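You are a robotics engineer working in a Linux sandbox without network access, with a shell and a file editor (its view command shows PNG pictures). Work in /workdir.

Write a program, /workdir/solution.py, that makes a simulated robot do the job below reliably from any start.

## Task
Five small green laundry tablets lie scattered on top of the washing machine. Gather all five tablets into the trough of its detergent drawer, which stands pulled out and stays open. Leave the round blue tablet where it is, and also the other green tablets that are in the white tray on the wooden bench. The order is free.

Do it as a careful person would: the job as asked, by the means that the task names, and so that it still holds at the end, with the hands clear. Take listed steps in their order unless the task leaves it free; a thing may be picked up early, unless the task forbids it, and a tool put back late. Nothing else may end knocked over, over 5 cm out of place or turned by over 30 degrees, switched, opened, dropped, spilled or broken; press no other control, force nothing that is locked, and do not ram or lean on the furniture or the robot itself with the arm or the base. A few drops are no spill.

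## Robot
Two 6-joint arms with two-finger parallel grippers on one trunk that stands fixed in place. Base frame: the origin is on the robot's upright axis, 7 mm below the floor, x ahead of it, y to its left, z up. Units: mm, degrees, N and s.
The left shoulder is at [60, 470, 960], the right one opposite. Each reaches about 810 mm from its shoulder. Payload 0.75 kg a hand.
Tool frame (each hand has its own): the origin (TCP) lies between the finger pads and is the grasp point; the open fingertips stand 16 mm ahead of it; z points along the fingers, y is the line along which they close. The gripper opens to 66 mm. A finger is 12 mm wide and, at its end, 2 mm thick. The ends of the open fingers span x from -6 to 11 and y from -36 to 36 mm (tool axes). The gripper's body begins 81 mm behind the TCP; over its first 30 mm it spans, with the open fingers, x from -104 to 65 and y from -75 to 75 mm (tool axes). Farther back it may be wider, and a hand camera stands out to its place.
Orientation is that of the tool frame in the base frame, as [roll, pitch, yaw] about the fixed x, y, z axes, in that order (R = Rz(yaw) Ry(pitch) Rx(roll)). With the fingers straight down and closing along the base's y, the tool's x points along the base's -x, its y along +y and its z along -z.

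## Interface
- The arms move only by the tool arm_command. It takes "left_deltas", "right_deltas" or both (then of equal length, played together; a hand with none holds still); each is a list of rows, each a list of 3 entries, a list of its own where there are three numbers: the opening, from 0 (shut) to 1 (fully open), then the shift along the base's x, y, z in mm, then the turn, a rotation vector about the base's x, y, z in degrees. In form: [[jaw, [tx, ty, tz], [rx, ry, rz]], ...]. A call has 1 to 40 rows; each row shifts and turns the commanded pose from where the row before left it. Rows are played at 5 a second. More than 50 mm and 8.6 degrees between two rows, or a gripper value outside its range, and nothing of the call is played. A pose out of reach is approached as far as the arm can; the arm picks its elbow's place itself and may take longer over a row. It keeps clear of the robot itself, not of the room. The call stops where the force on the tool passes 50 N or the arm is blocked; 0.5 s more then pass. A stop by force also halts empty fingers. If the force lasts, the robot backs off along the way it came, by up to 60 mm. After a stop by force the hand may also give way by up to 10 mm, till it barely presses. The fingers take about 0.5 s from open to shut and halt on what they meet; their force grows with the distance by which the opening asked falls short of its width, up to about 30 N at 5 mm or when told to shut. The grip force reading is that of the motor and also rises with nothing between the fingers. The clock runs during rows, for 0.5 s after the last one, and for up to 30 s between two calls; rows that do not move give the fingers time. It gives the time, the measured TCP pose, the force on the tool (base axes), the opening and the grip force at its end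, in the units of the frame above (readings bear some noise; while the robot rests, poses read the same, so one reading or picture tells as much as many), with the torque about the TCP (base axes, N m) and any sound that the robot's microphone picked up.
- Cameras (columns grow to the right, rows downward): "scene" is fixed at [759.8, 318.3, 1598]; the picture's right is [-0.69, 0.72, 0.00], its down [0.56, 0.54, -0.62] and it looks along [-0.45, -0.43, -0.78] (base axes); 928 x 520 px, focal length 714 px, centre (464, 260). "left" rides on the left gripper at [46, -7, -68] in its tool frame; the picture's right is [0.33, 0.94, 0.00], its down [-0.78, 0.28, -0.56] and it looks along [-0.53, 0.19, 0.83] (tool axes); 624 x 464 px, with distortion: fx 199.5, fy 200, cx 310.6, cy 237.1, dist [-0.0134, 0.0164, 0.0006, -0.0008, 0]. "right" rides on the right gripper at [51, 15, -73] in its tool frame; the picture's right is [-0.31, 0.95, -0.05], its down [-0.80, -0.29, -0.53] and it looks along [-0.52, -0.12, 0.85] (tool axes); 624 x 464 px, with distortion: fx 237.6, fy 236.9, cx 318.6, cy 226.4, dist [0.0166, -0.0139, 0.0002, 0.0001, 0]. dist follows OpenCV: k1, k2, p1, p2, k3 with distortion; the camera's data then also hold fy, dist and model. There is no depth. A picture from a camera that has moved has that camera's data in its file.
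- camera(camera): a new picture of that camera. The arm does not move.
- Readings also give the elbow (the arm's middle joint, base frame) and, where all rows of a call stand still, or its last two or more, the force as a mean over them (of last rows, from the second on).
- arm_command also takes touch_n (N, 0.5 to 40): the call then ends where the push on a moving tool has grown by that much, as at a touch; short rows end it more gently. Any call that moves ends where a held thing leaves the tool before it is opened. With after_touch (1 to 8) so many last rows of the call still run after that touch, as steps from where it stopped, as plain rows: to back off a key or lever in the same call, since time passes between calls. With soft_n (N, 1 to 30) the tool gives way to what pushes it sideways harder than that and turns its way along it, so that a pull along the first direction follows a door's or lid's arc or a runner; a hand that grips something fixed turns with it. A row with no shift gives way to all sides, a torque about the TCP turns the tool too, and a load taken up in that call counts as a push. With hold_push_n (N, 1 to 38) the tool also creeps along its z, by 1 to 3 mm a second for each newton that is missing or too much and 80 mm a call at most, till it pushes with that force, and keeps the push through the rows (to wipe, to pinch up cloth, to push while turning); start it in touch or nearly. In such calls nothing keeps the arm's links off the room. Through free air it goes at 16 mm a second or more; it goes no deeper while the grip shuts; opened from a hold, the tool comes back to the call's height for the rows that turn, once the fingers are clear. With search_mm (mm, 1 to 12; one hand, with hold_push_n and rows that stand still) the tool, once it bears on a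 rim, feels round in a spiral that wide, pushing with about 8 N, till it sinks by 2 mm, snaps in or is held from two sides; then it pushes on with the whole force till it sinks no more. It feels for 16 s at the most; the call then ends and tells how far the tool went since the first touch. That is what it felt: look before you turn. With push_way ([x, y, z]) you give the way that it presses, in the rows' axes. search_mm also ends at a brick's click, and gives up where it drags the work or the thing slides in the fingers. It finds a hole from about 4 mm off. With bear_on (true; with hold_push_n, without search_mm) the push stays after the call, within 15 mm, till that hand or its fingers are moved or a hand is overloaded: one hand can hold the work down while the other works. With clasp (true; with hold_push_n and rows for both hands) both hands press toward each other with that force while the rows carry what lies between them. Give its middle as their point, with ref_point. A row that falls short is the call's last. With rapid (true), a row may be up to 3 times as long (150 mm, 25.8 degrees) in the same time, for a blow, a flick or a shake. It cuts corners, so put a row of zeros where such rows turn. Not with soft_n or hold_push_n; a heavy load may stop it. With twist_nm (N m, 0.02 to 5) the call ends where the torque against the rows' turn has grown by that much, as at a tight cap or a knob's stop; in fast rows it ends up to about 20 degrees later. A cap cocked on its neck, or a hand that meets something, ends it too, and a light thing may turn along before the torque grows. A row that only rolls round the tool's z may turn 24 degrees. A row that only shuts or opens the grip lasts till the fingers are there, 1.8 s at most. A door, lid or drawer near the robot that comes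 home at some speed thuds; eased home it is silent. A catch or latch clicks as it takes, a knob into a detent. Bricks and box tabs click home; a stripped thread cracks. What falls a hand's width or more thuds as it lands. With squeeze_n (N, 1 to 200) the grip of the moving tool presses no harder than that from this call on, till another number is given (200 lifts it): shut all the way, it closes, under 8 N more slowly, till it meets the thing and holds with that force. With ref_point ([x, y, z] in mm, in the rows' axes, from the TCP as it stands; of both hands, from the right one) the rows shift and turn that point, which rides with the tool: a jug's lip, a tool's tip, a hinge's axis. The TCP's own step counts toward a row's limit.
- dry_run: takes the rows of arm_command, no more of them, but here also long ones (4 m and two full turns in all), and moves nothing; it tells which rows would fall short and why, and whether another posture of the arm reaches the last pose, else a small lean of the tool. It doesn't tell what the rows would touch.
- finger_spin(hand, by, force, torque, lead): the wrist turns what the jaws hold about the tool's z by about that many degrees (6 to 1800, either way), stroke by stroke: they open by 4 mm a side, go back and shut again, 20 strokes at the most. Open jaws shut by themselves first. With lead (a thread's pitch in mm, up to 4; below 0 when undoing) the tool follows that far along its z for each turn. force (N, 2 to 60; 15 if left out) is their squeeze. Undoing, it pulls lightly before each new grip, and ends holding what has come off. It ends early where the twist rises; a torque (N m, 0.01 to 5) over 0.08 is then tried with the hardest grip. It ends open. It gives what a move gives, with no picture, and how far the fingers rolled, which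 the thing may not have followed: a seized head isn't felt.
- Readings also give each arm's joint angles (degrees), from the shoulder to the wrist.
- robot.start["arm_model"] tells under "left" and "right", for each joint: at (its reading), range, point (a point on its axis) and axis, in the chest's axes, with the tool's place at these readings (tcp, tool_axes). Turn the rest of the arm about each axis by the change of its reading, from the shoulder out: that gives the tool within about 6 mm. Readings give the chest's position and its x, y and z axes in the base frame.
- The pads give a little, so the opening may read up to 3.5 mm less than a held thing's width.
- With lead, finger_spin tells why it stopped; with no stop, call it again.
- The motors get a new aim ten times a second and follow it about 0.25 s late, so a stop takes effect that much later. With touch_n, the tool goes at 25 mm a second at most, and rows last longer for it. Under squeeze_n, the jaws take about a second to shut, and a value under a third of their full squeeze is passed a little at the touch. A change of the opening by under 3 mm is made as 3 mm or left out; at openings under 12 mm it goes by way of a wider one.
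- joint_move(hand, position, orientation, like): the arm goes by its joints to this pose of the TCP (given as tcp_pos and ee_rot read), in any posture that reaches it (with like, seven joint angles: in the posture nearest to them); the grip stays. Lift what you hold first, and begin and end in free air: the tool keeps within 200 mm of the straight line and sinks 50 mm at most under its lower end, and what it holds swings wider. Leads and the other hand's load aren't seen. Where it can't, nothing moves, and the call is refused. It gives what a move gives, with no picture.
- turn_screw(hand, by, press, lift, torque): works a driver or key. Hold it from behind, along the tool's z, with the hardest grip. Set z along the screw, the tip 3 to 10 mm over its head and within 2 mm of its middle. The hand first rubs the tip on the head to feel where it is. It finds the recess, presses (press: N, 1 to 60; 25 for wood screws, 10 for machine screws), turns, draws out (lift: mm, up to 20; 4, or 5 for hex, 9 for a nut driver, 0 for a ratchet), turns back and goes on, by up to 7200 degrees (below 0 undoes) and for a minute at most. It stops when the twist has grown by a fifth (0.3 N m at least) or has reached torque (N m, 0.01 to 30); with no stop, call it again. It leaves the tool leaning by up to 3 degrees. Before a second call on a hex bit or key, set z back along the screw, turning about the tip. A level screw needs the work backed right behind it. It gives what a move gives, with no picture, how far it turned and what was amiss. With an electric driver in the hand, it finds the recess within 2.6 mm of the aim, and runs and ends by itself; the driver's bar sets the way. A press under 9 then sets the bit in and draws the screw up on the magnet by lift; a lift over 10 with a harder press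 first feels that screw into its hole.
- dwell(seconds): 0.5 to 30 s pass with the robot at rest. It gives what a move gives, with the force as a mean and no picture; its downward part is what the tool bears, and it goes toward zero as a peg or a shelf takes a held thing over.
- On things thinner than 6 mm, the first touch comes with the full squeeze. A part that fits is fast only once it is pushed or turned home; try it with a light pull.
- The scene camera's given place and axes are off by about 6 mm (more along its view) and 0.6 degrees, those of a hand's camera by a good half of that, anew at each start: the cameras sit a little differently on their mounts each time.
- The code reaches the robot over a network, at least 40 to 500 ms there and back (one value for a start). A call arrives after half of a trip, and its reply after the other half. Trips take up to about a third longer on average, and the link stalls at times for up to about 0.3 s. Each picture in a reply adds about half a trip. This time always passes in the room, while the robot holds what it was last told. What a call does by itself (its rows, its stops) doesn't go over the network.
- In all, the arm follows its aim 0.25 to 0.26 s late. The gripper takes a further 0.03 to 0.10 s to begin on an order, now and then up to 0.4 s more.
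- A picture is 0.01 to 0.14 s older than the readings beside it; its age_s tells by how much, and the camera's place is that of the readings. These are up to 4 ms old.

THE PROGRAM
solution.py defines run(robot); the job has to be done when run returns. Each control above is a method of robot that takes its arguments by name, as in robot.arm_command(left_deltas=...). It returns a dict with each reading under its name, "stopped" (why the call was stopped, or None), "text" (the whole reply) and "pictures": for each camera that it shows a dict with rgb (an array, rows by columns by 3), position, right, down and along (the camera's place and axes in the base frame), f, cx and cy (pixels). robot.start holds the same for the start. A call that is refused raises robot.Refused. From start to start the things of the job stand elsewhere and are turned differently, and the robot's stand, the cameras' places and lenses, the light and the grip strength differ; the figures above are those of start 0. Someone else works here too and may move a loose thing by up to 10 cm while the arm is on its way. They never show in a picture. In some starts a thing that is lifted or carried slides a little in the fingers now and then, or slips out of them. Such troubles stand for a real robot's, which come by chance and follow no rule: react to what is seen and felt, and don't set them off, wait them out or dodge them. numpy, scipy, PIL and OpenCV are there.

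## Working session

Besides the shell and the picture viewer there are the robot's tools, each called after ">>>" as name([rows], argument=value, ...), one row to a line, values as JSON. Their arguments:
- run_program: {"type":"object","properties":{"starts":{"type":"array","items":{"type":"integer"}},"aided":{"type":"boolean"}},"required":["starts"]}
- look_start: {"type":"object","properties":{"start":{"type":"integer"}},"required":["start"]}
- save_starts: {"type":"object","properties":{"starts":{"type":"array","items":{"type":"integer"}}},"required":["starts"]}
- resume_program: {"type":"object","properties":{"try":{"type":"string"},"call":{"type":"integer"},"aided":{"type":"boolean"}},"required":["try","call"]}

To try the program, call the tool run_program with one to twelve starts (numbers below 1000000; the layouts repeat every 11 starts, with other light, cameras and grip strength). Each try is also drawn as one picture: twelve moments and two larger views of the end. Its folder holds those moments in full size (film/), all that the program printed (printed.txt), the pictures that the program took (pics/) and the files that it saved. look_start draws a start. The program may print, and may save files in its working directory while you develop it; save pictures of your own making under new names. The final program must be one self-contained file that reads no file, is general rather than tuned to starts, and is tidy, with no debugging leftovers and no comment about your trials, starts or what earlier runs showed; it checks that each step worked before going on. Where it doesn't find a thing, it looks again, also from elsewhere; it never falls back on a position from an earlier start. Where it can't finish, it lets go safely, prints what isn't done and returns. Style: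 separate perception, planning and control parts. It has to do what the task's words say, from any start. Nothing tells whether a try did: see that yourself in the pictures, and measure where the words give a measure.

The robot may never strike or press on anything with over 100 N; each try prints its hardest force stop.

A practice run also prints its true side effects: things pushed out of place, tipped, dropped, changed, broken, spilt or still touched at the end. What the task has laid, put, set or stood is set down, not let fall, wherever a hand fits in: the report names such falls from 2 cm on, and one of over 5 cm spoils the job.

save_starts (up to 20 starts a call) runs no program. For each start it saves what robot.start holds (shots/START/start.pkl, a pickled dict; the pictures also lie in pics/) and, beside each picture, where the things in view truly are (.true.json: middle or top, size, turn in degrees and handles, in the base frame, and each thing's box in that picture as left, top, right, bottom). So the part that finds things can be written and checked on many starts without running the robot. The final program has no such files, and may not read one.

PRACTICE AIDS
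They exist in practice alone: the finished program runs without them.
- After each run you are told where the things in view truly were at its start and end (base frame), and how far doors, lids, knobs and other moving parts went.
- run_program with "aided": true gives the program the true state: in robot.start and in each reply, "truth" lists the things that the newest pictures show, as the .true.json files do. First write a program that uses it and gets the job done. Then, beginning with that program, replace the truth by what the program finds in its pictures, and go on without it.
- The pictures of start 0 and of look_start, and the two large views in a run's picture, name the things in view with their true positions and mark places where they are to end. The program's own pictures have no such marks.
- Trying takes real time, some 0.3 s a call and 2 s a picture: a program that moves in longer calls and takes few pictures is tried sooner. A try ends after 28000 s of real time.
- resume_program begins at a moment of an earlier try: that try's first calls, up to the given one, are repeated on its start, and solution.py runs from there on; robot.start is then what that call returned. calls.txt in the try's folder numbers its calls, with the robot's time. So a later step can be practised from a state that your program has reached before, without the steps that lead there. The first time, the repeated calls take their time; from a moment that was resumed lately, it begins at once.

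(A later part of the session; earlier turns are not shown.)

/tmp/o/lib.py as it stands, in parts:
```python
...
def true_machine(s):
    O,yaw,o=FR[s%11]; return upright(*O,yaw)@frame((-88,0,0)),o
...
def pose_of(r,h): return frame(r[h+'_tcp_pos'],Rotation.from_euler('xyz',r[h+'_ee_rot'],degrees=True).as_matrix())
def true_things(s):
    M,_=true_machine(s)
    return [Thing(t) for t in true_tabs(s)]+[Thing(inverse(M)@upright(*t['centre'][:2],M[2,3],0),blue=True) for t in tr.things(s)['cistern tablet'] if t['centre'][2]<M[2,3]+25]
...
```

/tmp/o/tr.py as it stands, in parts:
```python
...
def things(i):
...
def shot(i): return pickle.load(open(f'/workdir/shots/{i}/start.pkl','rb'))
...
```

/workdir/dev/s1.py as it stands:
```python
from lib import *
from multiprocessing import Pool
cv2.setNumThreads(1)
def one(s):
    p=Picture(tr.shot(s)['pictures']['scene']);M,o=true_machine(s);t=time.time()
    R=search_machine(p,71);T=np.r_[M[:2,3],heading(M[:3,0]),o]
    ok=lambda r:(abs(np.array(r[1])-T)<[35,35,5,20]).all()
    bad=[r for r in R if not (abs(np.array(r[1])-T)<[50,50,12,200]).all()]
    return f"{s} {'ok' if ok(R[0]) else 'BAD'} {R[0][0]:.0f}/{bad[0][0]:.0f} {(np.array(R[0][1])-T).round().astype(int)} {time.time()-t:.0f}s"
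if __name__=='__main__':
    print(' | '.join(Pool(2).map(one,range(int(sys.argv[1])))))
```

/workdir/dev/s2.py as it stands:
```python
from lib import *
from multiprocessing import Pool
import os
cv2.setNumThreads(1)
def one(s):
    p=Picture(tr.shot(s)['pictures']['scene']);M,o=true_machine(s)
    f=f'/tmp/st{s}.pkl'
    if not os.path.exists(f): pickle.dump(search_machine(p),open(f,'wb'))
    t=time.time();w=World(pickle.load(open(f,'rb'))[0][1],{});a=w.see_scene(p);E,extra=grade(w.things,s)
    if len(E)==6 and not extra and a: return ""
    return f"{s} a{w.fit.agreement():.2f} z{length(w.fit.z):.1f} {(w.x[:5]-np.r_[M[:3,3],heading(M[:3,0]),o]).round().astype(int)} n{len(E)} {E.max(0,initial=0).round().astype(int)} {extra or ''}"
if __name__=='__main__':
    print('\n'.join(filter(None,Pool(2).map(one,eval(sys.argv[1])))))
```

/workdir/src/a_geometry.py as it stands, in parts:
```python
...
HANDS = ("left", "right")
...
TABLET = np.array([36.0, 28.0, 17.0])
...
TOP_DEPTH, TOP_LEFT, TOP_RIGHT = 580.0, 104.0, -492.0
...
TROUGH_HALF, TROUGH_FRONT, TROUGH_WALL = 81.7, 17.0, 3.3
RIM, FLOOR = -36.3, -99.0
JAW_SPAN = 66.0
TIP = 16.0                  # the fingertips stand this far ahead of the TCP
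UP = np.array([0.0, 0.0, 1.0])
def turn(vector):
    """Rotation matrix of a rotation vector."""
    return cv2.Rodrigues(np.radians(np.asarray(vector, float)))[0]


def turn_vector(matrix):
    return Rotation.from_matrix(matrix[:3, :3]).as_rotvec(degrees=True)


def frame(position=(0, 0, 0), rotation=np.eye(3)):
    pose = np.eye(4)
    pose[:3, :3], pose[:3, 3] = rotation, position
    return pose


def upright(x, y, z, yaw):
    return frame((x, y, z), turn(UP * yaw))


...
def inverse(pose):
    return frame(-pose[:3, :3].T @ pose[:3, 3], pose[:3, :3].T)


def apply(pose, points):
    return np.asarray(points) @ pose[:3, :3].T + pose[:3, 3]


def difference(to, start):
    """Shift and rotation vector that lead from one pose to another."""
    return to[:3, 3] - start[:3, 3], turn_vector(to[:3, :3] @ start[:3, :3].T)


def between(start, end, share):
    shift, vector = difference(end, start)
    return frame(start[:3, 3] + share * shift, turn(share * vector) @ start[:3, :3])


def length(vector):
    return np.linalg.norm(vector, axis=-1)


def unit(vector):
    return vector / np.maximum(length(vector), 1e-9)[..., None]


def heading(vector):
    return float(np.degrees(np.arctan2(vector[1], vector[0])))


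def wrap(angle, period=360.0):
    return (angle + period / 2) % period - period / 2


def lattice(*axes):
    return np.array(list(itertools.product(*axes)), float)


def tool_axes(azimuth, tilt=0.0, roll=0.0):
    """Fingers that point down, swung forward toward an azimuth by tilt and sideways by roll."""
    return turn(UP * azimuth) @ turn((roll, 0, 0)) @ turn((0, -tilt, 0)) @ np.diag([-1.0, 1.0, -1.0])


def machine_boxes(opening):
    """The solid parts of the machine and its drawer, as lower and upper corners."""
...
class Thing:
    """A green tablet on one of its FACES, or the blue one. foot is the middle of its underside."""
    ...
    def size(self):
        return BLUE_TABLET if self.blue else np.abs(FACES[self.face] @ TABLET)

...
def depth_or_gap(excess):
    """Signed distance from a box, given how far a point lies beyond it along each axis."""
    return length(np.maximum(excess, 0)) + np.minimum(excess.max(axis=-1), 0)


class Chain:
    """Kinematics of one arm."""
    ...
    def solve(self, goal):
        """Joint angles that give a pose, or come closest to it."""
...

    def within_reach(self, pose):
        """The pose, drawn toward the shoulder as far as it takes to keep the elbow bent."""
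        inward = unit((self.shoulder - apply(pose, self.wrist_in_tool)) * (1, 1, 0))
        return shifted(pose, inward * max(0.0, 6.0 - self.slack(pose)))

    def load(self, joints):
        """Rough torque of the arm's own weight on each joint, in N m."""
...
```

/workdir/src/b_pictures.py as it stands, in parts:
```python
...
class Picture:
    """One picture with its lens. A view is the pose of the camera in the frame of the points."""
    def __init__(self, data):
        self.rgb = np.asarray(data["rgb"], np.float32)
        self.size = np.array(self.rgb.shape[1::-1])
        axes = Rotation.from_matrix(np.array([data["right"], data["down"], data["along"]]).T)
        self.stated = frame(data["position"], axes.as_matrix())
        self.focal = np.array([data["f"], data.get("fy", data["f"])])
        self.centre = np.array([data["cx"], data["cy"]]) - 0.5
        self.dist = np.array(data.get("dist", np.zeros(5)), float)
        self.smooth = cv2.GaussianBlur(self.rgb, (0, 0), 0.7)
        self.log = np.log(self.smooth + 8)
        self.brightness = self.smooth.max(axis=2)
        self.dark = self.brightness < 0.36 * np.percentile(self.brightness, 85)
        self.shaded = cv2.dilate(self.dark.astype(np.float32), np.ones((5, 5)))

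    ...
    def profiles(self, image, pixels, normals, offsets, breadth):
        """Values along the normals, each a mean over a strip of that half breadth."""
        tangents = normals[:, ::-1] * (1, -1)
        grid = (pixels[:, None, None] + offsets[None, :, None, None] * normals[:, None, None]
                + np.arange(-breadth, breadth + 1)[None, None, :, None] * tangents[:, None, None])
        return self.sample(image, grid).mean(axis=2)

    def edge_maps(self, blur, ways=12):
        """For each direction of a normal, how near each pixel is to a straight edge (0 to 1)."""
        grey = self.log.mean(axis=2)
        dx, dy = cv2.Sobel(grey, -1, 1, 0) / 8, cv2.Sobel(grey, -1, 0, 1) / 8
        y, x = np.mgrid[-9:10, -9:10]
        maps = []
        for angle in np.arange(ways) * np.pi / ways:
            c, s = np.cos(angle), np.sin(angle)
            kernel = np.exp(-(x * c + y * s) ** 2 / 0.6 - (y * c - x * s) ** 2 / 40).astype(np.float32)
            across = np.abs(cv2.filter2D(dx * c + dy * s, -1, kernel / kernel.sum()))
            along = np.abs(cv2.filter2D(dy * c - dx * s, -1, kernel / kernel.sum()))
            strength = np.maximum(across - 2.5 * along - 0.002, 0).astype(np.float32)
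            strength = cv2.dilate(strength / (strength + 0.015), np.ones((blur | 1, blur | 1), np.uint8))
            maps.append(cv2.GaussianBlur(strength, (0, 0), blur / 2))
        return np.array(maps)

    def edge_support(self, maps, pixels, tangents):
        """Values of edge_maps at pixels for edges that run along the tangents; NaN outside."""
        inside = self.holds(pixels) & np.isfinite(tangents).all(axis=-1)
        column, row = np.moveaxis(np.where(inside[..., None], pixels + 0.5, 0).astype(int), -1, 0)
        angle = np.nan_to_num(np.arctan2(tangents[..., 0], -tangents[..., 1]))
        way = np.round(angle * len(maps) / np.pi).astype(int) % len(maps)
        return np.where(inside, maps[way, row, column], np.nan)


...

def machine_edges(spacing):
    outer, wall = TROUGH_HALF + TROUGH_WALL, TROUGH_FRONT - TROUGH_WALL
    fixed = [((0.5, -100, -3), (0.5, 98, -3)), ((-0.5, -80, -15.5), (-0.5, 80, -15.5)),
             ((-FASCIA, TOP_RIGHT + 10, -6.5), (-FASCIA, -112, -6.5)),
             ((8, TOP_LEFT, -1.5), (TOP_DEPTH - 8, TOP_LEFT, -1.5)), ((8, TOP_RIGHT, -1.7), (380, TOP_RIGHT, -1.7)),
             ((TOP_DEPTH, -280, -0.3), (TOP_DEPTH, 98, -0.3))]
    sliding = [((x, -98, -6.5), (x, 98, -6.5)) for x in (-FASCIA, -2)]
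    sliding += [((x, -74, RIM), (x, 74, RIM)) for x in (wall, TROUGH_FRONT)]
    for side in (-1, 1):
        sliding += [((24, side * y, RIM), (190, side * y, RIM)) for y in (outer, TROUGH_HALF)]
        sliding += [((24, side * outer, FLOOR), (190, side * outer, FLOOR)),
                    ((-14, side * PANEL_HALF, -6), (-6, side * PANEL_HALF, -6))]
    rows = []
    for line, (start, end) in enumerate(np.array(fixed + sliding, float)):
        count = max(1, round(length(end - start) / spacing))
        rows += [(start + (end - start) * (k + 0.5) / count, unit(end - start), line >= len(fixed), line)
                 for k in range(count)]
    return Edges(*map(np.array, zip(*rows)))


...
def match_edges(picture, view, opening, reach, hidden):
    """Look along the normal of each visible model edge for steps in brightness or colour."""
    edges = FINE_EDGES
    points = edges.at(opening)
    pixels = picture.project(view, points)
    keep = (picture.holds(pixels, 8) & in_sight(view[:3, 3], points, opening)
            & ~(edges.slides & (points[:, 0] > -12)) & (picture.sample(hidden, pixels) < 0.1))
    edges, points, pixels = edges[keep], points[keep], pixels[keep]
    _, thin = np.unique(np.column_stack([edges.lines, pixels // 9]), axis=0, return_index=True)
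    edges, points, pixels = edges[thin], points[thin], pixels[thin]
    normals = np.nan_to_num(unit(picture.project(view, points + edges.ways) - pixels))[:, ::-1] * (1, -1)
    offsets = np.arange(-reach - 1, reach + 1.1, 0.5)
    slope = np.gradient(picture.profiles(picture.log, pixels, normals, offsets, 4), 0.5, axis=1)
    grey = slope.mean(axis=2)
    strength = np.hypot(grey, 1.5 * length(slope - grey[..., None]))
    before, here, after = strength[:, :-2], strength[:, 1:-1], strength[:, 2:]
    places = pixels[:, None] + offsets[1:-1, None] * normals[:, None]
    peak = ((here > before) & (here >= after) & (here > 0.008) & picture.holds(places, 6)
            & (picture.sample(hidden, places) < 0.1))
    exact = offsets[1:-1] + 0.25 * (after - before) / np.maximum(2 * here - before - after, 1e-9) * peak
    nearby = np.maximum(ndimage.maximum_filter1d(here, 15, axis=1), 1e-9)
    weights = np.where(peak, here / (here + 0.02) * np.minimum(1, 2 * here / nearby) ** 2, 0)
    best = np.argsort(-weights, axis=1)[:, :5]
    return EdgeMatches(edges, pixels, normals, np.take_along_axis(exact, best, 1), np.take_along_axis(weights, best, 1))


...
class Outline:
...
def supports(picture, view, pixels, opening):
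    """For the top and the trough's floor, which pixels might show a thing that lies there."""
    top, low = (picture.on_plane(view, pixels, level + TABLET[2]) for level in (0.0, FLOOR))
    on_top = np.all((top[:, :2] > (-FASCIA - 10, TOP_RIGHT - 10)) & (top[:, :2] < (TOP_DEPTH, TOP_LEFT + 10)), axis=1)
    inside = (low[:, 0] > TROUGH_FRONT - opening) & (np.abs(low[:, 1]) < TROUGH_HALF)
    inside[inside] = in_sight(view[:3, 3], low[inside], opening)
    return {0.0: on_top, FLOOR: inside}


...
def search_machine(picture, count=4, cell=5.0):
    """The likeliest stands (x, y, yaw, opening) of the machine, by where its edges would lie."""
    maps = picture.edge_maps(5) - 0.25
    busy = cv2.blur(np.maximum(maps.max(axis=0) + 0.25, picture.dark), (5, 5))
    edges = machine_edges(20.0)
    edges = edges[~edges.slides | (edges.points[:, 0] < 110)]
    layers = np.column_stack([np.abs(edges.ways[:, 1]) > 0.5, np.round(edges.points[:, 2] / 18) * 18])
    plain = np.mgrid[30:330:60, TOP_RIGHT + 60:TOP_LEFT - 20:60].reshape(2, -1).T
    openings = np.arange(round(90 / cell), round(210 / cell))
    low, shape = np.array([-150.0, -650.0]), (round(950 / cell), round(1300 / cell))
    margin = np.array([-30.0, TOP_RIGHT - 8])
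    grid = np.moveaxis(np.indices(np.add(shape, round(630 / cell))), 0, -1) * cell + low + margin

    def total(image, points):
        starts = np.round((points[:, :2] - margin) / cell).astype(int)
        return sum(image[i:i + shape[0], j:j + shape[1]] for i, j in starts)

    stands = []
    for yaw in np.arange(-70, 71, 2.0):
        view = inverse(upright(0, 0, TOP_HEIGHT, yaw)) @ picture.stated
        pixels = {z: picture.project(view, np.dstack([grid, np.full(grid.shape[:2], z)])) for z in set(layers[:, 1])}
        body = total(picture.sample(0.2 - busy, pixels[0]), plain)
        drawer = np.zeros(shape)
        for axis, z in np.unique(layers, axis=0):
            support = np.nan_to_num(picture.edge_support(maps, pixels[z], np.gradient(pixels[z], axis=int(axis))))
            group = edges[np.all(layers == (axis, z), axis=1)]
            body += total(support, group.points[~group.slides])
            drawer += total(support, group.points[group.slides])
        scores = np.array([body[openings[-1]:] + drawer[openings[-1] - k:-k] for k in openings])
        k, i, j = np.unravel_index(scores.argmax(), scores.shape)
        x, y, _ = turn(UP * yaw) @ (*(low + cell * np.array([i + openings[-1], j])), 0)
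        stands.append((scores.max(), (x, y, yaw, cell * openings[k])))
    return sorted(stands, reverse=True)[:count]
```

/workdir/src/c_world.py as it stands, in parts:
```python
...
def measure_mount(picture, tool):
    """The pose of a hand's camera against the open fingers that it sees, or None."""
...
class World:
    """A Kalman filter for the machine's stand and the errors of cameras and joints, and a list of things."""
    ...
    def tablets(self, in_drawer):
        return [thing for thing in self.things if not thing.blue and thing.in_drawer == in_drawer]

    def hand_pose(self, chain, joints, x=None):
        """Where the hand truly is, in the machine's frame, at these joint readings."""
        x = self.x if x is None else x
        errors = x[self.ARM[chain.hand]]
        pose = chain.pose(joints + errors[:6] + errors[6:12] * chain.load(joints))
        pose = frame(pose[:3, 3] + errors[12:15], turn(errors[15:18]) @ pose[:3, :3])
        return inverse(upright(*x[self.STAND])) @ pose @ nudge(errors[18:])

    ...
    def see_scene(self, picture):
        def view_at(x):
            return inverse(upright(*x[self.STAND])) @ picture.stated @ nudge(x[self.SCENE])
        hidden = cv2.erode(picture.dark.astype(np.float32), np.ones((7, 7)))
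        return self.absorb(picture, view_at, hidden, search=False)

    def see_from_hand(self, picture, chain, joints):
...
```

View /tmp/p.png

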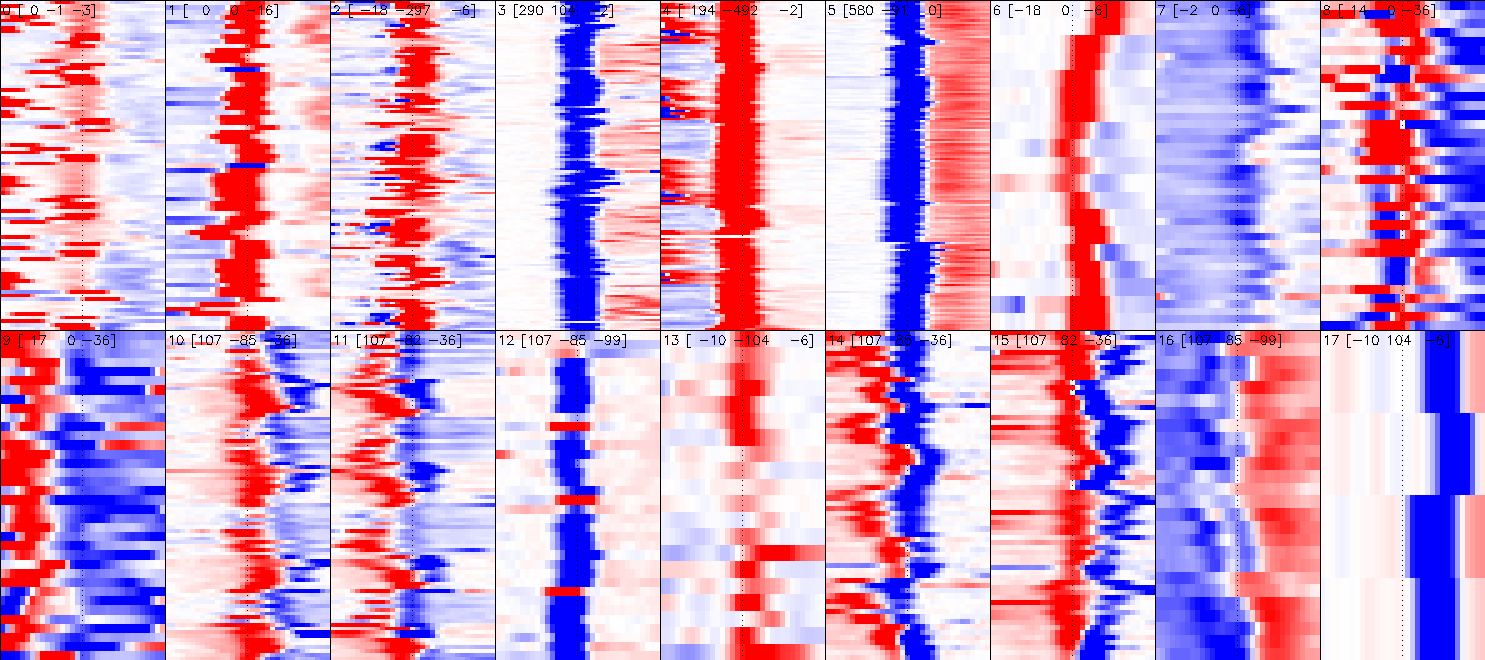

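```bash
cd /workdir && python - <<'E'
b=open('src/b_pictures.py').read()
i=b.index('def machine_edges');j=b.index('    rows = []\n    for line')
b=b[:i]+'''def machine_edges(spacing):
    """Each edge runs so that, seen from above, its brighter upper face lies on its left."""
    outer, wall = TROUGH_HALF + TROUGH_WALL, TROUGH_FRONT - TROUGH_WALL
    fixed = [((0.5, 98, -3), (0.5, -100, -3)), ((-0.5, 80, -15.5), (-0.5, -80, -15.5)),
             ((-FASCIA, -112, -6.5), (-FASCIA, TOP_RIGHT + 10, -6.5)),
             ((8, TOP_RIGHT, -1.7), (380, TOP_RIGHT, -1.7)), ((TOP_DEPTH, -280, -0.3), (TOP_DEPTH, 98, -0.3)),
             ((TOP_DEPTH - 8, TOP_LEFT, -1.5), (8, TOP_LEFT, -1.5))]
    sliding = [((-FASCIA, 98, -6), (-FASCIA, -98, -6)), ((-1.5, -98, -6.5), (-1.5, 98, -6.5)),
               ((-14, -PANEL_HALF, -6), (-6, -PANEL_HALF, -6)), ((-6, PANEL_HALF, -6), (-14, PANEL_HALF, -6)),
               ((wall, 74, RIM), (wall, -74, RIM)), ((TROUGH_FRONT, -74, RIM), (TROUGH_FRONT, 74, RIM))]
    sliding += [((24, y, RIM), (190, y, RIM)) for y in (-outer, TROUGH_HALF)]
    sliding += [((190, y, RIM), (24, y, RIM)) for y in (outer, -TROUGH_HALF)]
'''+b[j:]
b=b.replace('''    offsets = np.arange(-reach - 1, reach + 1.1, 0.5)
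    slope = np.gradient(picture.profiles(picture.log, pixels, normals, offsets, 4), 0.5, axis=1)
    grey = slope.mean(axis=2)
    strength = np.hypot(grey, 1.5 * length(slope - grey[..., None]))
''','''    offsets = np.arange(-reach - 4, reach + 4.1, 0.5)
    slope = np.gradient(picture.profiles(picture.grey, pixels, normals, offsets, 4), 0.5, axis=1)
    sharp = slope - 0.8 * ndimage.median_filter(slope, size=(1, 21), mode="nearest")
    strength = np.maximum(np.minimum(sharp, slope), -0.1 * sharp)
''').replace('steps in brightness or colour','steps in brightness')
b=b.replace('''        self.brightness =''','''        self.grey = self.log.mean(axis=2)
        self.brightness =''')
b=b.replace('''    def edge_maps(self, blur, ways=12):
        """For each direction of a normal, how near each pixel is to a straight edge (0 to 1)."""
        grey = self.log.mean(axis=2)
        dx, dy = cv2.Sobel(grey, -1, 1, 0) / 8, cv2.Sobel(grey, -1, 0, 1) / 8''','''    def edge_maps(self, blur, ways=24):
        """For each direction, how near each pixel is to a straight edge that brightens that way (0 to 1)."""
        dx, dy = cv2.Sobel(self.grey, -1, 1, 0) / 8, cv2.Sobel(self.grey, -1, 0, 1) / 8''')
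b=b.replace('np.arange(ways) * np.pi / ways','np.arange(ways) * 2 * np.pi / ways')
b=b.replace('''            across = np.abs(cv2.filter2D(dx * c + dy * s, -1, kernel / kernel.sum()))''','''            across = cv2.filter2D(dx * c + dy * s, -1, kernel / kernel.sum())''')
b=b.replace('''np.arctan2(tangents[..., 0], -tangents[..., 1]))
        way = np.round(angle * len(maps) / np.pi)''','''np.arctan2(-tangents[..., 0], tangents[..., 1]))
        way = np.round(angle * len(maps) / (2 * np.pi))''')
b=b.replace('''    layers = np.column_stack([np.abs(edges.ways[:, 1]) > 0.5, np.round(edges.points[:, 2] / 18) * 18])''','''    layers = np.round(np.column_stack([edges.ways[:, :2], edges.points[:, 2] / 18])) * (1, 1, 18)''')
b=b.replace('for z in set(layers[:, 1])','for z in set(layers[:, 2])')
b=b.replace('''        for axis, z in np.unique(layers, axis=0):
            support = np.nan_to_num(picture.edge_support(maps, pixels[z], np.gradient(pixels[z], axis=int(axis))))
            group = edges[np.all(layers == (axis, z), axis=1)]''','''        for dx, dy, z in np.unique(layers + 0.0, axis=0):
            tangents = (dx + dy) * np.gradient(pixels[z], axis=int(dy != 0))
            support = np.nan_to_num(picture.edge_support(maps, pixels[z], tangents))
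            group = edges[np.all(layers == (dx, dy, z), axis=1)]''')
b=b.replace("drawer += total(support, group.points[group.slides])","drawer += 1.5 * total(support, group.points[group.slides])")
open('src/b_pictures.py','w').write(b)
s=open('dev/s1.py').read()
s=s.replace("    return f\"{s} {'ok'","    pickle.dump(R[:4],open(f'/tmp/st{s}.pkl','wb'))\n    if ok(R[0]) and R[0][0]>1.7*bad[0][0]: return f'{R[0][0]:.0f}'\n    return f\"{s} {'ok'")
open('dev/s1.py','w').write(s)
E
cd dev; cat > h3.py <<'E'
from lib import *
from multiprocessing import Pool
import copy
cv2.setNumThreads(1)
REF=pickle.load(open('ref.pkl','rb'))
def one(s):
    st,log=pickle.load(open(f'../runs/006_start{s}/log.pkl','rb')); M,o=true_machine(s);out=[]
    mounts={h:measure_mount(Picture(st['pictures'][h]),pose_of(st,h)) for h in HANDS};ch={h:Chain(st,h) for h in HANDS}
    w0=World(pickle.load(open(f'/tmp/st{s}.pkl','rb'))[0][1],mounts);w0.see_scene(Picture(st['pictures']['scene']));w0.fit=None;t=time.time()
    for mode in ('single','chain'):
      w=copy.deepcopy(w0);out.append(f'\n{s} {mode}');A=[]
      for k,(h,_,_,r) in enumerate(log):
        if h not in r['pictures'] or k>41: continue
        if mode=='single': w=copy.deepcopy(w0)
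        q=ch[h].solve(pose_of(r,h));a=w.see_from_hand(Picture(r['pictures'][h]),ch[h],q);A.append(a)
        e=length((w.hand_pose(ch[h],q)-REF[s,k]@inverse(mounts[h]))[:3,3])
        out.append(f"{e:.0f}"+('X' if not a else '')+(f'o{w.opening-o:.0f}' if abs(w.opening-o)>4.5 else ''))
      out.append(str(np.percentile(A,(0,10,50)).round(2).tolist()))
    return ' '.join(out)
if __name__=='__main__':
    print(''.join(Pool(2).map(one,(0,8,14,21))))
E
export OMP_NUM_THREADS=1; python s1.py 60; python s2.py "range(60)"; python h3.py
```

```text
60 | 65 | 77 | 60 | 85 | 83 | 69 | 68 | 67 | 72 | 59 | 50 | 62 | 61 | 61 | 67 | 67 | 61 | 64 | 76 | 70 | 64 | 65 | 77 | 58 | 69 | 63 | 73 | 28 ok 41/27 [-1  4  0  0] 7s | 86 | 77 | 92 | 64 | 65 | 49 | 51 | 52 | 61 | 66 | 62 | 87 | 86 | 58 | 45 | 68 | 61 | 70 | 62 | 75 | 78 | 76 | 69 | 60 | 87 | 61 | 65 | 70 | 64 | 58 ok 48/30 [-10   3   1  -4] 8s | 76
5 a0.71 z1.2 [-15  13  -1   1  -1] n1 [ 6  0 17] 
31 a0.78 z0.7 [-6  6  2  0  2] n5 [ 4  2 15] [([823, -96, -90], 0, 0, 11)]
40 a0.75 z0.9 [-1  7 -4  1 -4] n5 [ 3  3 12] 
46 a0.86 z0.7 [-15  -4   0  -1   2] n5 [4 1 9] 
57 a0.87 z1.1 [ 4 10  0  0  1] n5 [2 1 3] 

0 single 2 1 0 1 2 1 1 1 2 17 3 14 17 4 18 13 13 1 6 9 0 9 18 2 3 2 2 16 9 7 2 7 14 3 8 12 3 5 9 20 12 [0.64, 0.71, 0.76] 
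0 chain 2 1 0 1 1 1 0 1 0 0 0 1 0 0 0 1 1 1 0 1 1 0 0 2 2 2 1 3 2 1 2 1 2 1 2 2 2 2 1 2 1 [0.69, 0.71, 0.79]
8 single 1 1 1 0 0 1 11 2 1 3 5 2 5 1 2 7 6 1 9 6 5X 9 2 1 3 2 2 9 6 7 4 4 6 1 5 8 2 2 4 9 7 [0.0, 0.65, 0.74] 
8 chain 1 0 1 1 1 1 0 1 1 1 1 1 1 1 1 1 1 1 2 2 1 1 2 1 1 1 2 1 1 1 1 0 0 1 0 0 0 0 1 0 0 [0.65, 0.68, 0.77]
14 single 4 1 1 1 2 1 2 1 1 7 2 8 6 2 9 2 3 5 9 10 2 5 11 6 2 6 2 12 10 13 2 7 11 5 12 12 5 4 8 13 11 [0.61, 0.65, 0.74] 
14 chain 4 2 1 1 1 1 1 1 1 1 1 1 1 1 1 1 1 1 1 1 1 1 1 3 2 3 2 2 1 1 2 1 1 2 2 2 2 2 2 2 2 [0.62, 0.65, 0.75]
21 single 6 2 4 1 3 2 7 2 2 10 10 4 12 20 2 3 1 3 20 24 13 6 30 3 4 20 1 6 8 4 4 6 9 6 9 11 6 1 6 8 9 [0.43, 0.57, 0.69] 
21 chain 6 3 2 2 2 1 2 1 2 2 2 1 2 2 2 2 2 1 1 2 1 1 2 3 2 4 2 1 1 2 1 1 1 1 1 2 1 1 1 1 1 [0.55, 0.61, 0.79]
```

```bash
cd /workdir && python - <<'E'
b=open('src/b_pictures.py').read()
b=b.replace("inside = (low[:, 0] > TROUGH_FRONT - opening) & (np.abs","inside = (low[:, 0] > TROUGH_FRONT - opening) & (low[:, 0] < 80) & (np.abs")
open('src/b_pictures.py','w').write(b)
E
cat > src/d_planning.py <<'E'
# ======================================================================================
# Planning: hand poses in the machine's frame
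# ======================================================================================

TIP_HEIGHT = 4.0            # of the fingertips over the surface while they grip
RELEASE_GAP = 9.0           # how much the fingers open to let go
AMPLE = 9.0                 # more clearance than this isn't worth anything
TWIST_LIMIT = 140.0
SPOT_PITCH = 45.0           # room for one tablet and the fingers beside it
REAR_CORNER = np.array([[(330, TOP_RIGHT - 100, 0), (TOP_DEPTH, -240, 500)]], float)     # a plant stands here


@dataclass
class Grasp:
    pose: np.ndarray
    opening: float
    width: float
    tilt: float
    merit: float


@dataclass
class Load:
    """A tablet between the fingers, with its foot in the tool's frame."""
    tablet: Thing
    width: float
    tilt: float

    @property
    def points(self):
        return apply(self.tablet.foot, lattice((-0.5, 0, 0.5), (-0.5, 0, 0.5), (0, 1)) * self.tablet.size)


def hand_points(opening, mount):
    """Points on the outside of the fingers, their rail, the housing and the camera, in the tool's frame."""
    sections = np.array([(-73, -28, 28, 31), (-52, -28, 28, 28), (-40, -25, 27, 26), (0, -10, 14, 9), (TIP, -4, 10, 3)])
    parts = []
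    for z in np.linspace(-73, TIP, 16):
        low, high, thickness = (np.interp(z, sections[:, 0], column) for column in sections.T[1:])
        parts.append(lattice(np.linspace(low, high, 3), np.array([-1, 1]) * (opening / 2 + thickness), [z]))
    parts.append(lattice((-23, 23), np.linspace(-77, 77, 15), (-73, -92)))
    parts.append(lattice((-112, -95, -78, -60), (-25, 0, 25), (-94, -120)))
    parts.append(apply(mount, 16 * unit(lattice(*[(-1, 0, 1)] * 3)) - (0, 0, 10)))
    return np.vstack(parts)


def clearance(world, points, level, ignore=None):
    """Least distance of each cloud of points from everything but the surface at this level."""
    boxes = machine_boxes(world.opening)
    gaps = [depth_or_gap(np.maximum(low - points, points - high))
            for low, high in (boxes[:-1] if level < RIM else REAR_CORNER)]
    middle = points.reshape(-1, 3).mean(axis=0)
    # Tablets that are in the trough already may be passed more closely.
    gaps += [thing.gap(points) + 4 * thing.in_drawer for thing in world.things
             if thing is not ignore and length(thing.centre - middle) < 400]
    return np.min(gaps, axis=(0, -1))


def strain(world, chain, positions, axes):
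    """Cost of an arm that is nearly stretched or a wrist that is far twisted; endless beyond the limits."""
    shoulder = apply(inverse(world.machine), chain.shoulder)
    slack = chain.span - length(positions + axes @ chain.wrist_in_tool - shoulder)
    away = positions - shoulder
    twist = np.abs(wrap(heading(axes[:, 1]) - 90 - np.degrees(np.arctan2(away[..., 1], away[..., 0]))))
    return np.where((slack < 12) | (twist > TWIST_LIMIT), np.inf, 0.25 * np.maximum(30 - slack, 0) + twist / 100)


def plan_grasp(world, chain, tablet, near=None):
    """The best way for this arm to take a tablet from above, or None. near favours a present pose."""
    best = None
    for quarter, skew, tilt, spare in itertools.product(range(4), range(-18, 19, 6), range(0, 51, 5), (28, 20, 12)):
        axes = tool_axes(heading(tablet.foot[:3, 0]) + 90 * quarter + skew, tilt)
        width, breadth = tablet.size[[1, 0] if quarter % 2 == 0 else [0, 1]]
        opening = min(JAW_SPAN, width + spare + breadth * abs(np.radians(skew)) / 2)
        position = tablet.foot[:3, 3] - axes @ (2.5, 0, TIP - 5) * (1, 1, 0)
        position[2] += max(TIP_HEIGHT, tablet.size[2] - 18) - (axes @ (9, 0, TIP))[2]
        cost = (strain(world, chain, position, axes) + 0.1 * tilt + 0.012 * skew ** 2 + 0.2 * (28 - spare)
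                + 0.12 * (width - TABLET[1]))
        if near is not None:
            cost += min(2.5, 0.05 * length(turn_vector(axes @ near[:3, :3].T)))
        if np.isinf(cost) or (best and AMPLE - cost <= best.merit):
            continue
        hand = hand_points(opening, world.mounts[chain.hand])
        points = position + hand @ axes.T
        gap = min(clearance(world, points, 0.0, tablet), points[hand[:, 2] < -40, 2].min() - 2, AMPLE)
        if gap > -3 and (best is None or gap - cost > best.merit):
            best = Grasp(frame(position, axes), opening, width, tilt, gap - cost)
    return best


def rate_spots(world, chain, load, spots, stances):
    """For each spot the best of the stances (azimuth, tilt, roll, gap below) to set a load down there."""
    stances = np.array(stances)
    costs = np.abs(stances - (0, load.tilt, 0, 0)) @ (0, 0.08, 0.14, 0.4) + 0.02 * np.abs(wrap(stances[:, 0], 90))
    body = np.vstack([hand_points(load.width + RELEASE_GAP, world.mounts[chain.hand]), load.points])
    merits, poses = np.full(len(spots), -20.0), [None] * len(spots)
    for index in np.argsort(costs):
        *angles, lift = stances[index]
        axes = tool_axes(*angles)
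        cloud = body @ axes.T
        positions = spots - (*(axes @ load.tablet.centre)[:2], cloud[:, 2].min() - lift)
        cost = costs[index] + strain(world, chain, positions, axes)
        hopeful = np.flatnonzero(AMPLE - cost > merits)
        if len(hopeful):
            gaps = np.minimum(clearance(world, positions[hopeful, None] + cloud, spots[0, 2]), AMPLE)
            for spot, merit in zip(hopeful, gaps + np.minimum(gaps - 4, 0) - cost[hopeful]):
                if merit > merits[spot]:
                    merits[spot], poses[spot] = merit, frame(positions[spot], axes)
    return merits, poses


def pack(spots):
    """Indices of spots that leave room for one another, those that crowd the rest least first."""
    clash = np.abs(spots[:, None] - spots[None]).max(axis=2) < SPOT_PITCH - 0.1
    free, chosen = np.ones(len(spots), bool), []
    while free.any():
        chosen.append(np.where(free, clash[:, free].sum(axis=1), np.inf).argmin())
        free &= ~clash[chosen[-1]]
    return chosen


def plan_deposit(world, chain, load, count):
    """A pose that sets the load down in the trough and leaves room for count tablets in all, or None."""
    front = TROUGH_FRONT - world.opening
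    spots = lattice(np.arange(front + 27, min(front + 120, 0), SPOT_PITCH / 6), np.linspace(-45, 45, 13), [FLOOR])
    stances = lattice(range(0, 360, 30), (-10, 0, 10, 20, 30), (-12, 0, 12), (0, 7))
    merits, poses = rate_spots(world, chain, load, spots, stances)
    for wanted in range(count, 0, -1):
        for least in np.arange(merits.max(), max(merits.max() - 5.1, -4), -0.5):
            good = np.flatnonzero(merits >= least)
            chosen = good[pack(spots[good])]
            if len(chosen) >= wanted:
                return poses[chosen[0]]
    # The floor is full: lay the tablet on the others.
    merits, poses = rate_spots(world, chain, load, spots + UP * (TABLET[2] + 1), stances[::2])
    return poses[merits.argmax()] if merits.max() > -6 else None


def plan_relay(world, chain, load, taker):
    """A pose that sets the load down on a free part of the top that the taker reaches well, or None."""
    spots = lattice(range(45, 260, 15), np.arange(TOP_RIGHT + 70, TOP_LEFT - 50, 15), [0])
    stances = lattice(range(0, 360, 15), sorted({load.tilt, 15, 25, 35, 45}), [0], [0])
    merits, poses = rate_spots(world, chain, load, spots, stances)
    room = np.min([np.full(len(spots), 55.0)] + [thing.gap(spots) for thing in world.things], axis=0)
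    distance = length((apply(world.machine, spots) - taker.shoulder)[:, :2])
    merits += 0.25 * room - 0.08 * np.maximum(distance - 550, 0)
    return max(zip(merits, poses), key=lambda pair: (pair[1] is not None, pair[0]))[1]


def plan_look(world, chain, place, twist):
    """A pose near a place, with the fingers as upright as the arm's reach allows."""
    position = apply(world.machine, place)
    for tilt in range(0, 36, 5):
        pose = frame(position, tool_axes(heading(position - chain.shoulder) + twist, tilt))
        if chain.slack(pose) > 35:
            break
    return inverse(world.machine) @ chain.within_reach(pose, 35.0)
E
cat > src/e_control.py <<'E'
# ======================================================================================
# Control
# ======================================================================================

SQUEEZE = 14.0


class Stopped(Exception):
    """A move ended early."""


class Arm:
    """Moves one arm along straight lines, making up for the sag and friction of its soft joints."""

    # A joint rests behind its command: by its sag, and by its play against the way it last went.
    SAG = np.array([0.0, 0.2, 0.08, 1.5, 0.5, 0.0])              # degrees per N m
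    PLAY = np.array([0.15, 0.56, 0.42, 0.15, 0.2, 0.2])          # degrees
    PLAY_GROWTH = np.array([0.0, 0.087, 0.0, 0.0, 0.0, 0.0])     # degrees per N m

    def __init__(self, robot, hand):
        self.robot, self.hand = robot, hand
        self.chain = Chain(robot.start, hand)
        self.jaw = JAW_SPAN
        self.trim = np.zeros((2, 6))    # what the lag lately differed by, going down and going up
        self.note(robot.start)
        self.command = self.reading

    def note(self, reply):
        axes = Rotation.from_euler("xyz", reply[self.hand + "_ee_rot"], degrees=True).as_matrix()
        self.reading = frame(reply[self.hand + "_tcp_pos"], axes)
        self.joints = self.chain.solve(self.reading)
        self.width = reply[self.hand + "_gripper_width"]

    def picture(self):
        reply = self.robot.camera(camera=self.hand)
        self.note(reply)
        return Picture(reply["pictures"][self.hand])

    def swing_to(self, pose):
        """Go by the joints through free air. This also makes the commanded pose known exactly."""
        angles = Rotation.from_matrix(pose[:3, :3]).as_euler("xyz", degrees=True)
        reply = self.robot.joint_move(hand=self.hand, position=pose[:3, 3].tolist(), orientation=angles.tolist())
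        self.finish(reply, pose)

    def finish(self, reply, command):
        self.note(reply)
        self.command = command
        if reply["stopped"]:
            self.command = self.reading
            raise Stopped(reply["stopped"])

    def play(self, commands):
        """Send commanded poses, one a row, in as few calls as the limits allow."""
        steps = []
        for start, end in zip([self.command] + commands, commands):
            shift, vector = difference(end, start)
            count = int(max(length(shift) / 48, length(vector) / 8.4)) + 1
            row = [self.jaw / JAW_SPAN, (shift / count).tolist(), (vector / count).tolist()]
            steps += [(row, between(start, end, (k + 1) / count)) for k in range(count)]
        for first in range(0, len(steps), 40):
            rows, poses = zip(*steps[first:first + 40])
            self.finish(self.robot.arm_command(**{self.hand + "_deltas": list(rows)}, squeeze_n=SQUEEZE), poses[-1])

    def set_jaw(self, opening):
        self.jaw = float(np.clip(opening, 0, JAW_SPAN))
        self.play([self.command] * 4)

    def lag(self, joints, ways):
        load = self.chain.load(joints)
        trim = self.trim[0] * (1 - ways) / 2 + self.trim[1] * (1 + ways) / 2
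        return ways * (self.PLAY + self.PLAY_GROWTH * np.abs(load)) - self.SAG * load + trim

    def line(self, start, end, step):
        """Poses from start to end, easing in and out; the wrist never twists through its back."""
        twists = [self.chain.twist(pose) + heading(pose[:3, 3] - self.chain.shoulder) for pose in (start, end)]
        leans = [frame(pose[:3, 3], turn(-UP * twist) @ pose[:3, :3]) for pose, twist in zip((start, end), twists)]
        shift, lean = difference(leans[1], leans[0])
        count = int(max(length(shift) / step, np.hypot(length(lean), twists[1] - twists[0]) / 5.5)) + 2
        poses = []
        for time in np.arange(1, count + 1) / count:
            share = time - 0.08 * np.sin(2 * np.pi * time)
            pose = between(*leans, share)
            twist = twists[0] + share * (twists[1] - twists[0])
            poses.append(self.chain.within_reach(frame(pose[:3, 3], turn(UP * twist) @ pose[:3, :3])))
        return poses

    def move(self, goals, step):
        """Pass through poses, as the arm reads them. Gives the last joint goal and the ways the joints went."""
        path, commands = [self.joints], []
        for start, end in zip([self.reading] + goals, goals):
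            path = path[-1:] + [self.chain.solve(pose) for pose in self.line(start, end, step)]
            ways = np.clip(np.diff(path, axis=0) / 0.03, -1, 1)
            ways = np.vstack([ways, ways[-1]])
            commands += [self.chain.pose(joints + self.lag(joints, way)) for joints, way in zip(path, ways)]
            commands.append(commands[-1])
        self.play(commands)
        return path[-1], ways[-1]

    def reach(self, goals, step, tolerance):
        """Move through poses, then correct until the hand rests within tolerance of the last."""
        self.trim *= 0.5 if length(difference(goals[-1], self.reading)[0]) > 80 else 0.9
        for _ in range(4):
            wanted, ways = self.move(goals, step)
            miss = length(difference(self.chain.pose(wanted), self.reading)[0])
            log("   miss", self.hand, difference(self.reading, self.chain.pose(wanted))[0], np.round(10 * (self.joints - wanted)), ways)  # DEV
            if np.isfinite(tolerance):
                sides = np.array([ways < -0.9, ways > 0.9])
                self.trim = np.clip(self.trim + 0.8 * sides * (wanted - self.joints), -1.2, 1.2)
            if miss < tolerance:
                break
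            goals = goals[-1:]
        return miss
E
python - <<'E'
a=open('/workdir/src/a_geometry.py').read()
a=a.replace('def within_reach(self, pose):','def within_reach(self, pose, slack=6.0):').replace('max(0.0, 6.0 - self.slack(pose))','max(0.0, slack - self.slack(pose))')
open('/workdir/src/a_geometry.py','w').write(a)
E
cd dev; cat > p1.py <<'E'
from lib import *
from multiprocessing import Pool
def desc(P):
    az=heading(P[:3,1])-90;R=turn(-UP*az)@P[:3,:3];return f"({P[0,3]:.0f},{P[1,3]:.0f},{P[2,3]:.0f} a{wrap(az):.0f} t{np.degrees(np.arcsin(R[0,2])):.0f} r{np.degrees(np.arcsin(R[2,1])):.0f})"
def one(s):
    st=tr.shot(s);M,o=true_machine(s);ch={h:Chain(st,h) for h in HANDS};rng=np.random.default_rng(s)
    w=World((*M[:2,3],heading(M[:3,0]),o),{h:measure_mount(Picture(st['pictures'][h]),pose_of(st,h)) for h in HANDS});w.x[2]=M[2,3];w.things=true_things(s)
    main,other=sorted(HANDS,key=lambda h:length(ch[h].shoulder-apply(M,(-o/2,0,0))));out=f'{s} o{o:.0f} {main}';t0=time.time()
    for k,t in enumerate(sorted(w.tablets(False),key=lambda t:length(t.centre))):
        G={h:plan_grasp(w,ch[h],t) for h in HANDS};out+='\n  '+' '.join(f'{h[0]}:t{g.tilt} m{g.merit:.0f} w{g.width:.0f}' for h,g in G.items() if g);w.things.remove(t);g=G[main]
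        mk=lambda g,t:Load(replace(t,foot=inverse(g.pose)@t.foot),g.width,g.tilt)
        if not g or g.tilt>35:
            L=mk(G[other],t);P=plan_relay(w,ch[other],L,ch[main]);F=P@L.tablet.foot;t=Thing(upright(*F[:2,3],0,heading(F[:3,0])));g=plan_grasp(w,ch[main],t);out+=f' relay{desc(P)} t{g.tilt} m{g.merit:.0f} w{g.width:.0f}'
        L=mk(g,t);P=plan_deposit(w,ch[main],L,5-k)
        c=clearance(w,apply(P,np.vstack([hand_points(L.width+RELEASE_GAP,w.mounts[main]),L.points])),FLOOR)
        out+=f' -> {desc(P)} c{c:.0f}';F=P@L.tablet.body;w.things.append(Thing(upright(*(F[:2,3]+rng.normal(0,1.5,2)),FLOOR,heading(F[:3,0])+rng.normal(0,3))))
    return out+f' {time.time()-t0:.0f}s'
if __name__=='__main__': print('\n'.join(Pool(2).map(one,eval(sys.argv[1]))))
E
OMP_NUM_THREADS=1 python p1.py "[2,7,3,6]"
```

```text
2 o134 left
  l:t0 m9 w28 -> (-29,-35,-73 a0 t10 r-12) c11
  l:t40 m4 w28 r:t35 m5 w28 relay(45,-51,22 a90 t35 r0) t0 m9 w28 -> (-77,-30,-79 a-180 t0 r0) c7
  r:t30 m6 w28 relay(44,-50,22 a75 t30 r0) t0 m8 w28 -> (-77,22,-79 a-180 t0 r0) c7
  r:t40 m1 w36 relay(45,-37,22 a90 t40 r0) t0 m9 w28 -> (-35,2,-77 a0 t0 r-12) c5
  r:t40 m4 w28 relay(45,-37,22 a90 t40 r0) t0 m9 w28 -> (-35,43,-77 a0 t0 r12) c5 32s
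7 o160 right
  l:t20 m7 w28 r:t35 m4 w36 -> (-116,-22,-72 a-180 t20 r0) c9
  l:t50 m3 w36 r:t25 m6 w28 -> (-106,36,-75 a150 t30 r0) c9
  r:t0 m8 w28 -> (-34,22,-76 a0 t10 r0) c14
  r:t20 m6 w36 -> (-28,-27,-74 a0 t20 r-12) c9
  r:t0 m8 w28 -> (-69,-22,-79 a0 t0 r0) c13 21s
3 o194 left
  l:t0 m9 w28 -> (-105,-48,-79 a-90 t0 r0) c8
  l:t15 m5 w36 r:t50 m-2 w28 -> (-59,-23,-76 a0 t10 r0) c10
  l:t35 m5 w28 r:t50 m2 w28 -> (-139,-22,-75 a-180 t30 r0) c10
  l:t45 m3 w36 r:t35 m5 w28 relay(42,-68,24 a60 t45 r0) t10 m7 w36 -> (-113,-0,-78 a-120 t10 r0) c9
  r:t20 m6 w28 relay(41,-68,28 a60 t45 r0) t10 m7 w36 -> (-105,37,-78 a-90 t10 r0) c9 20s
6 o195 right
  r:t0 m8 w28 -> (-106,-42,-79 a90 t0 r0) c12
  r:t5 m7 w36 -> (-59,-22,-77 a0 t0 r0) c10
  r:t0 m8 w28 -> (-139,-22,-77 a0 t-10 r0) c10
  r:t5 m8 w28 -> (-64,25,-74 a90 t0 r-12) c10
  r:t0 m8 w28 -> (-106,40,-79 a90 t0 r0) c10 21s
```

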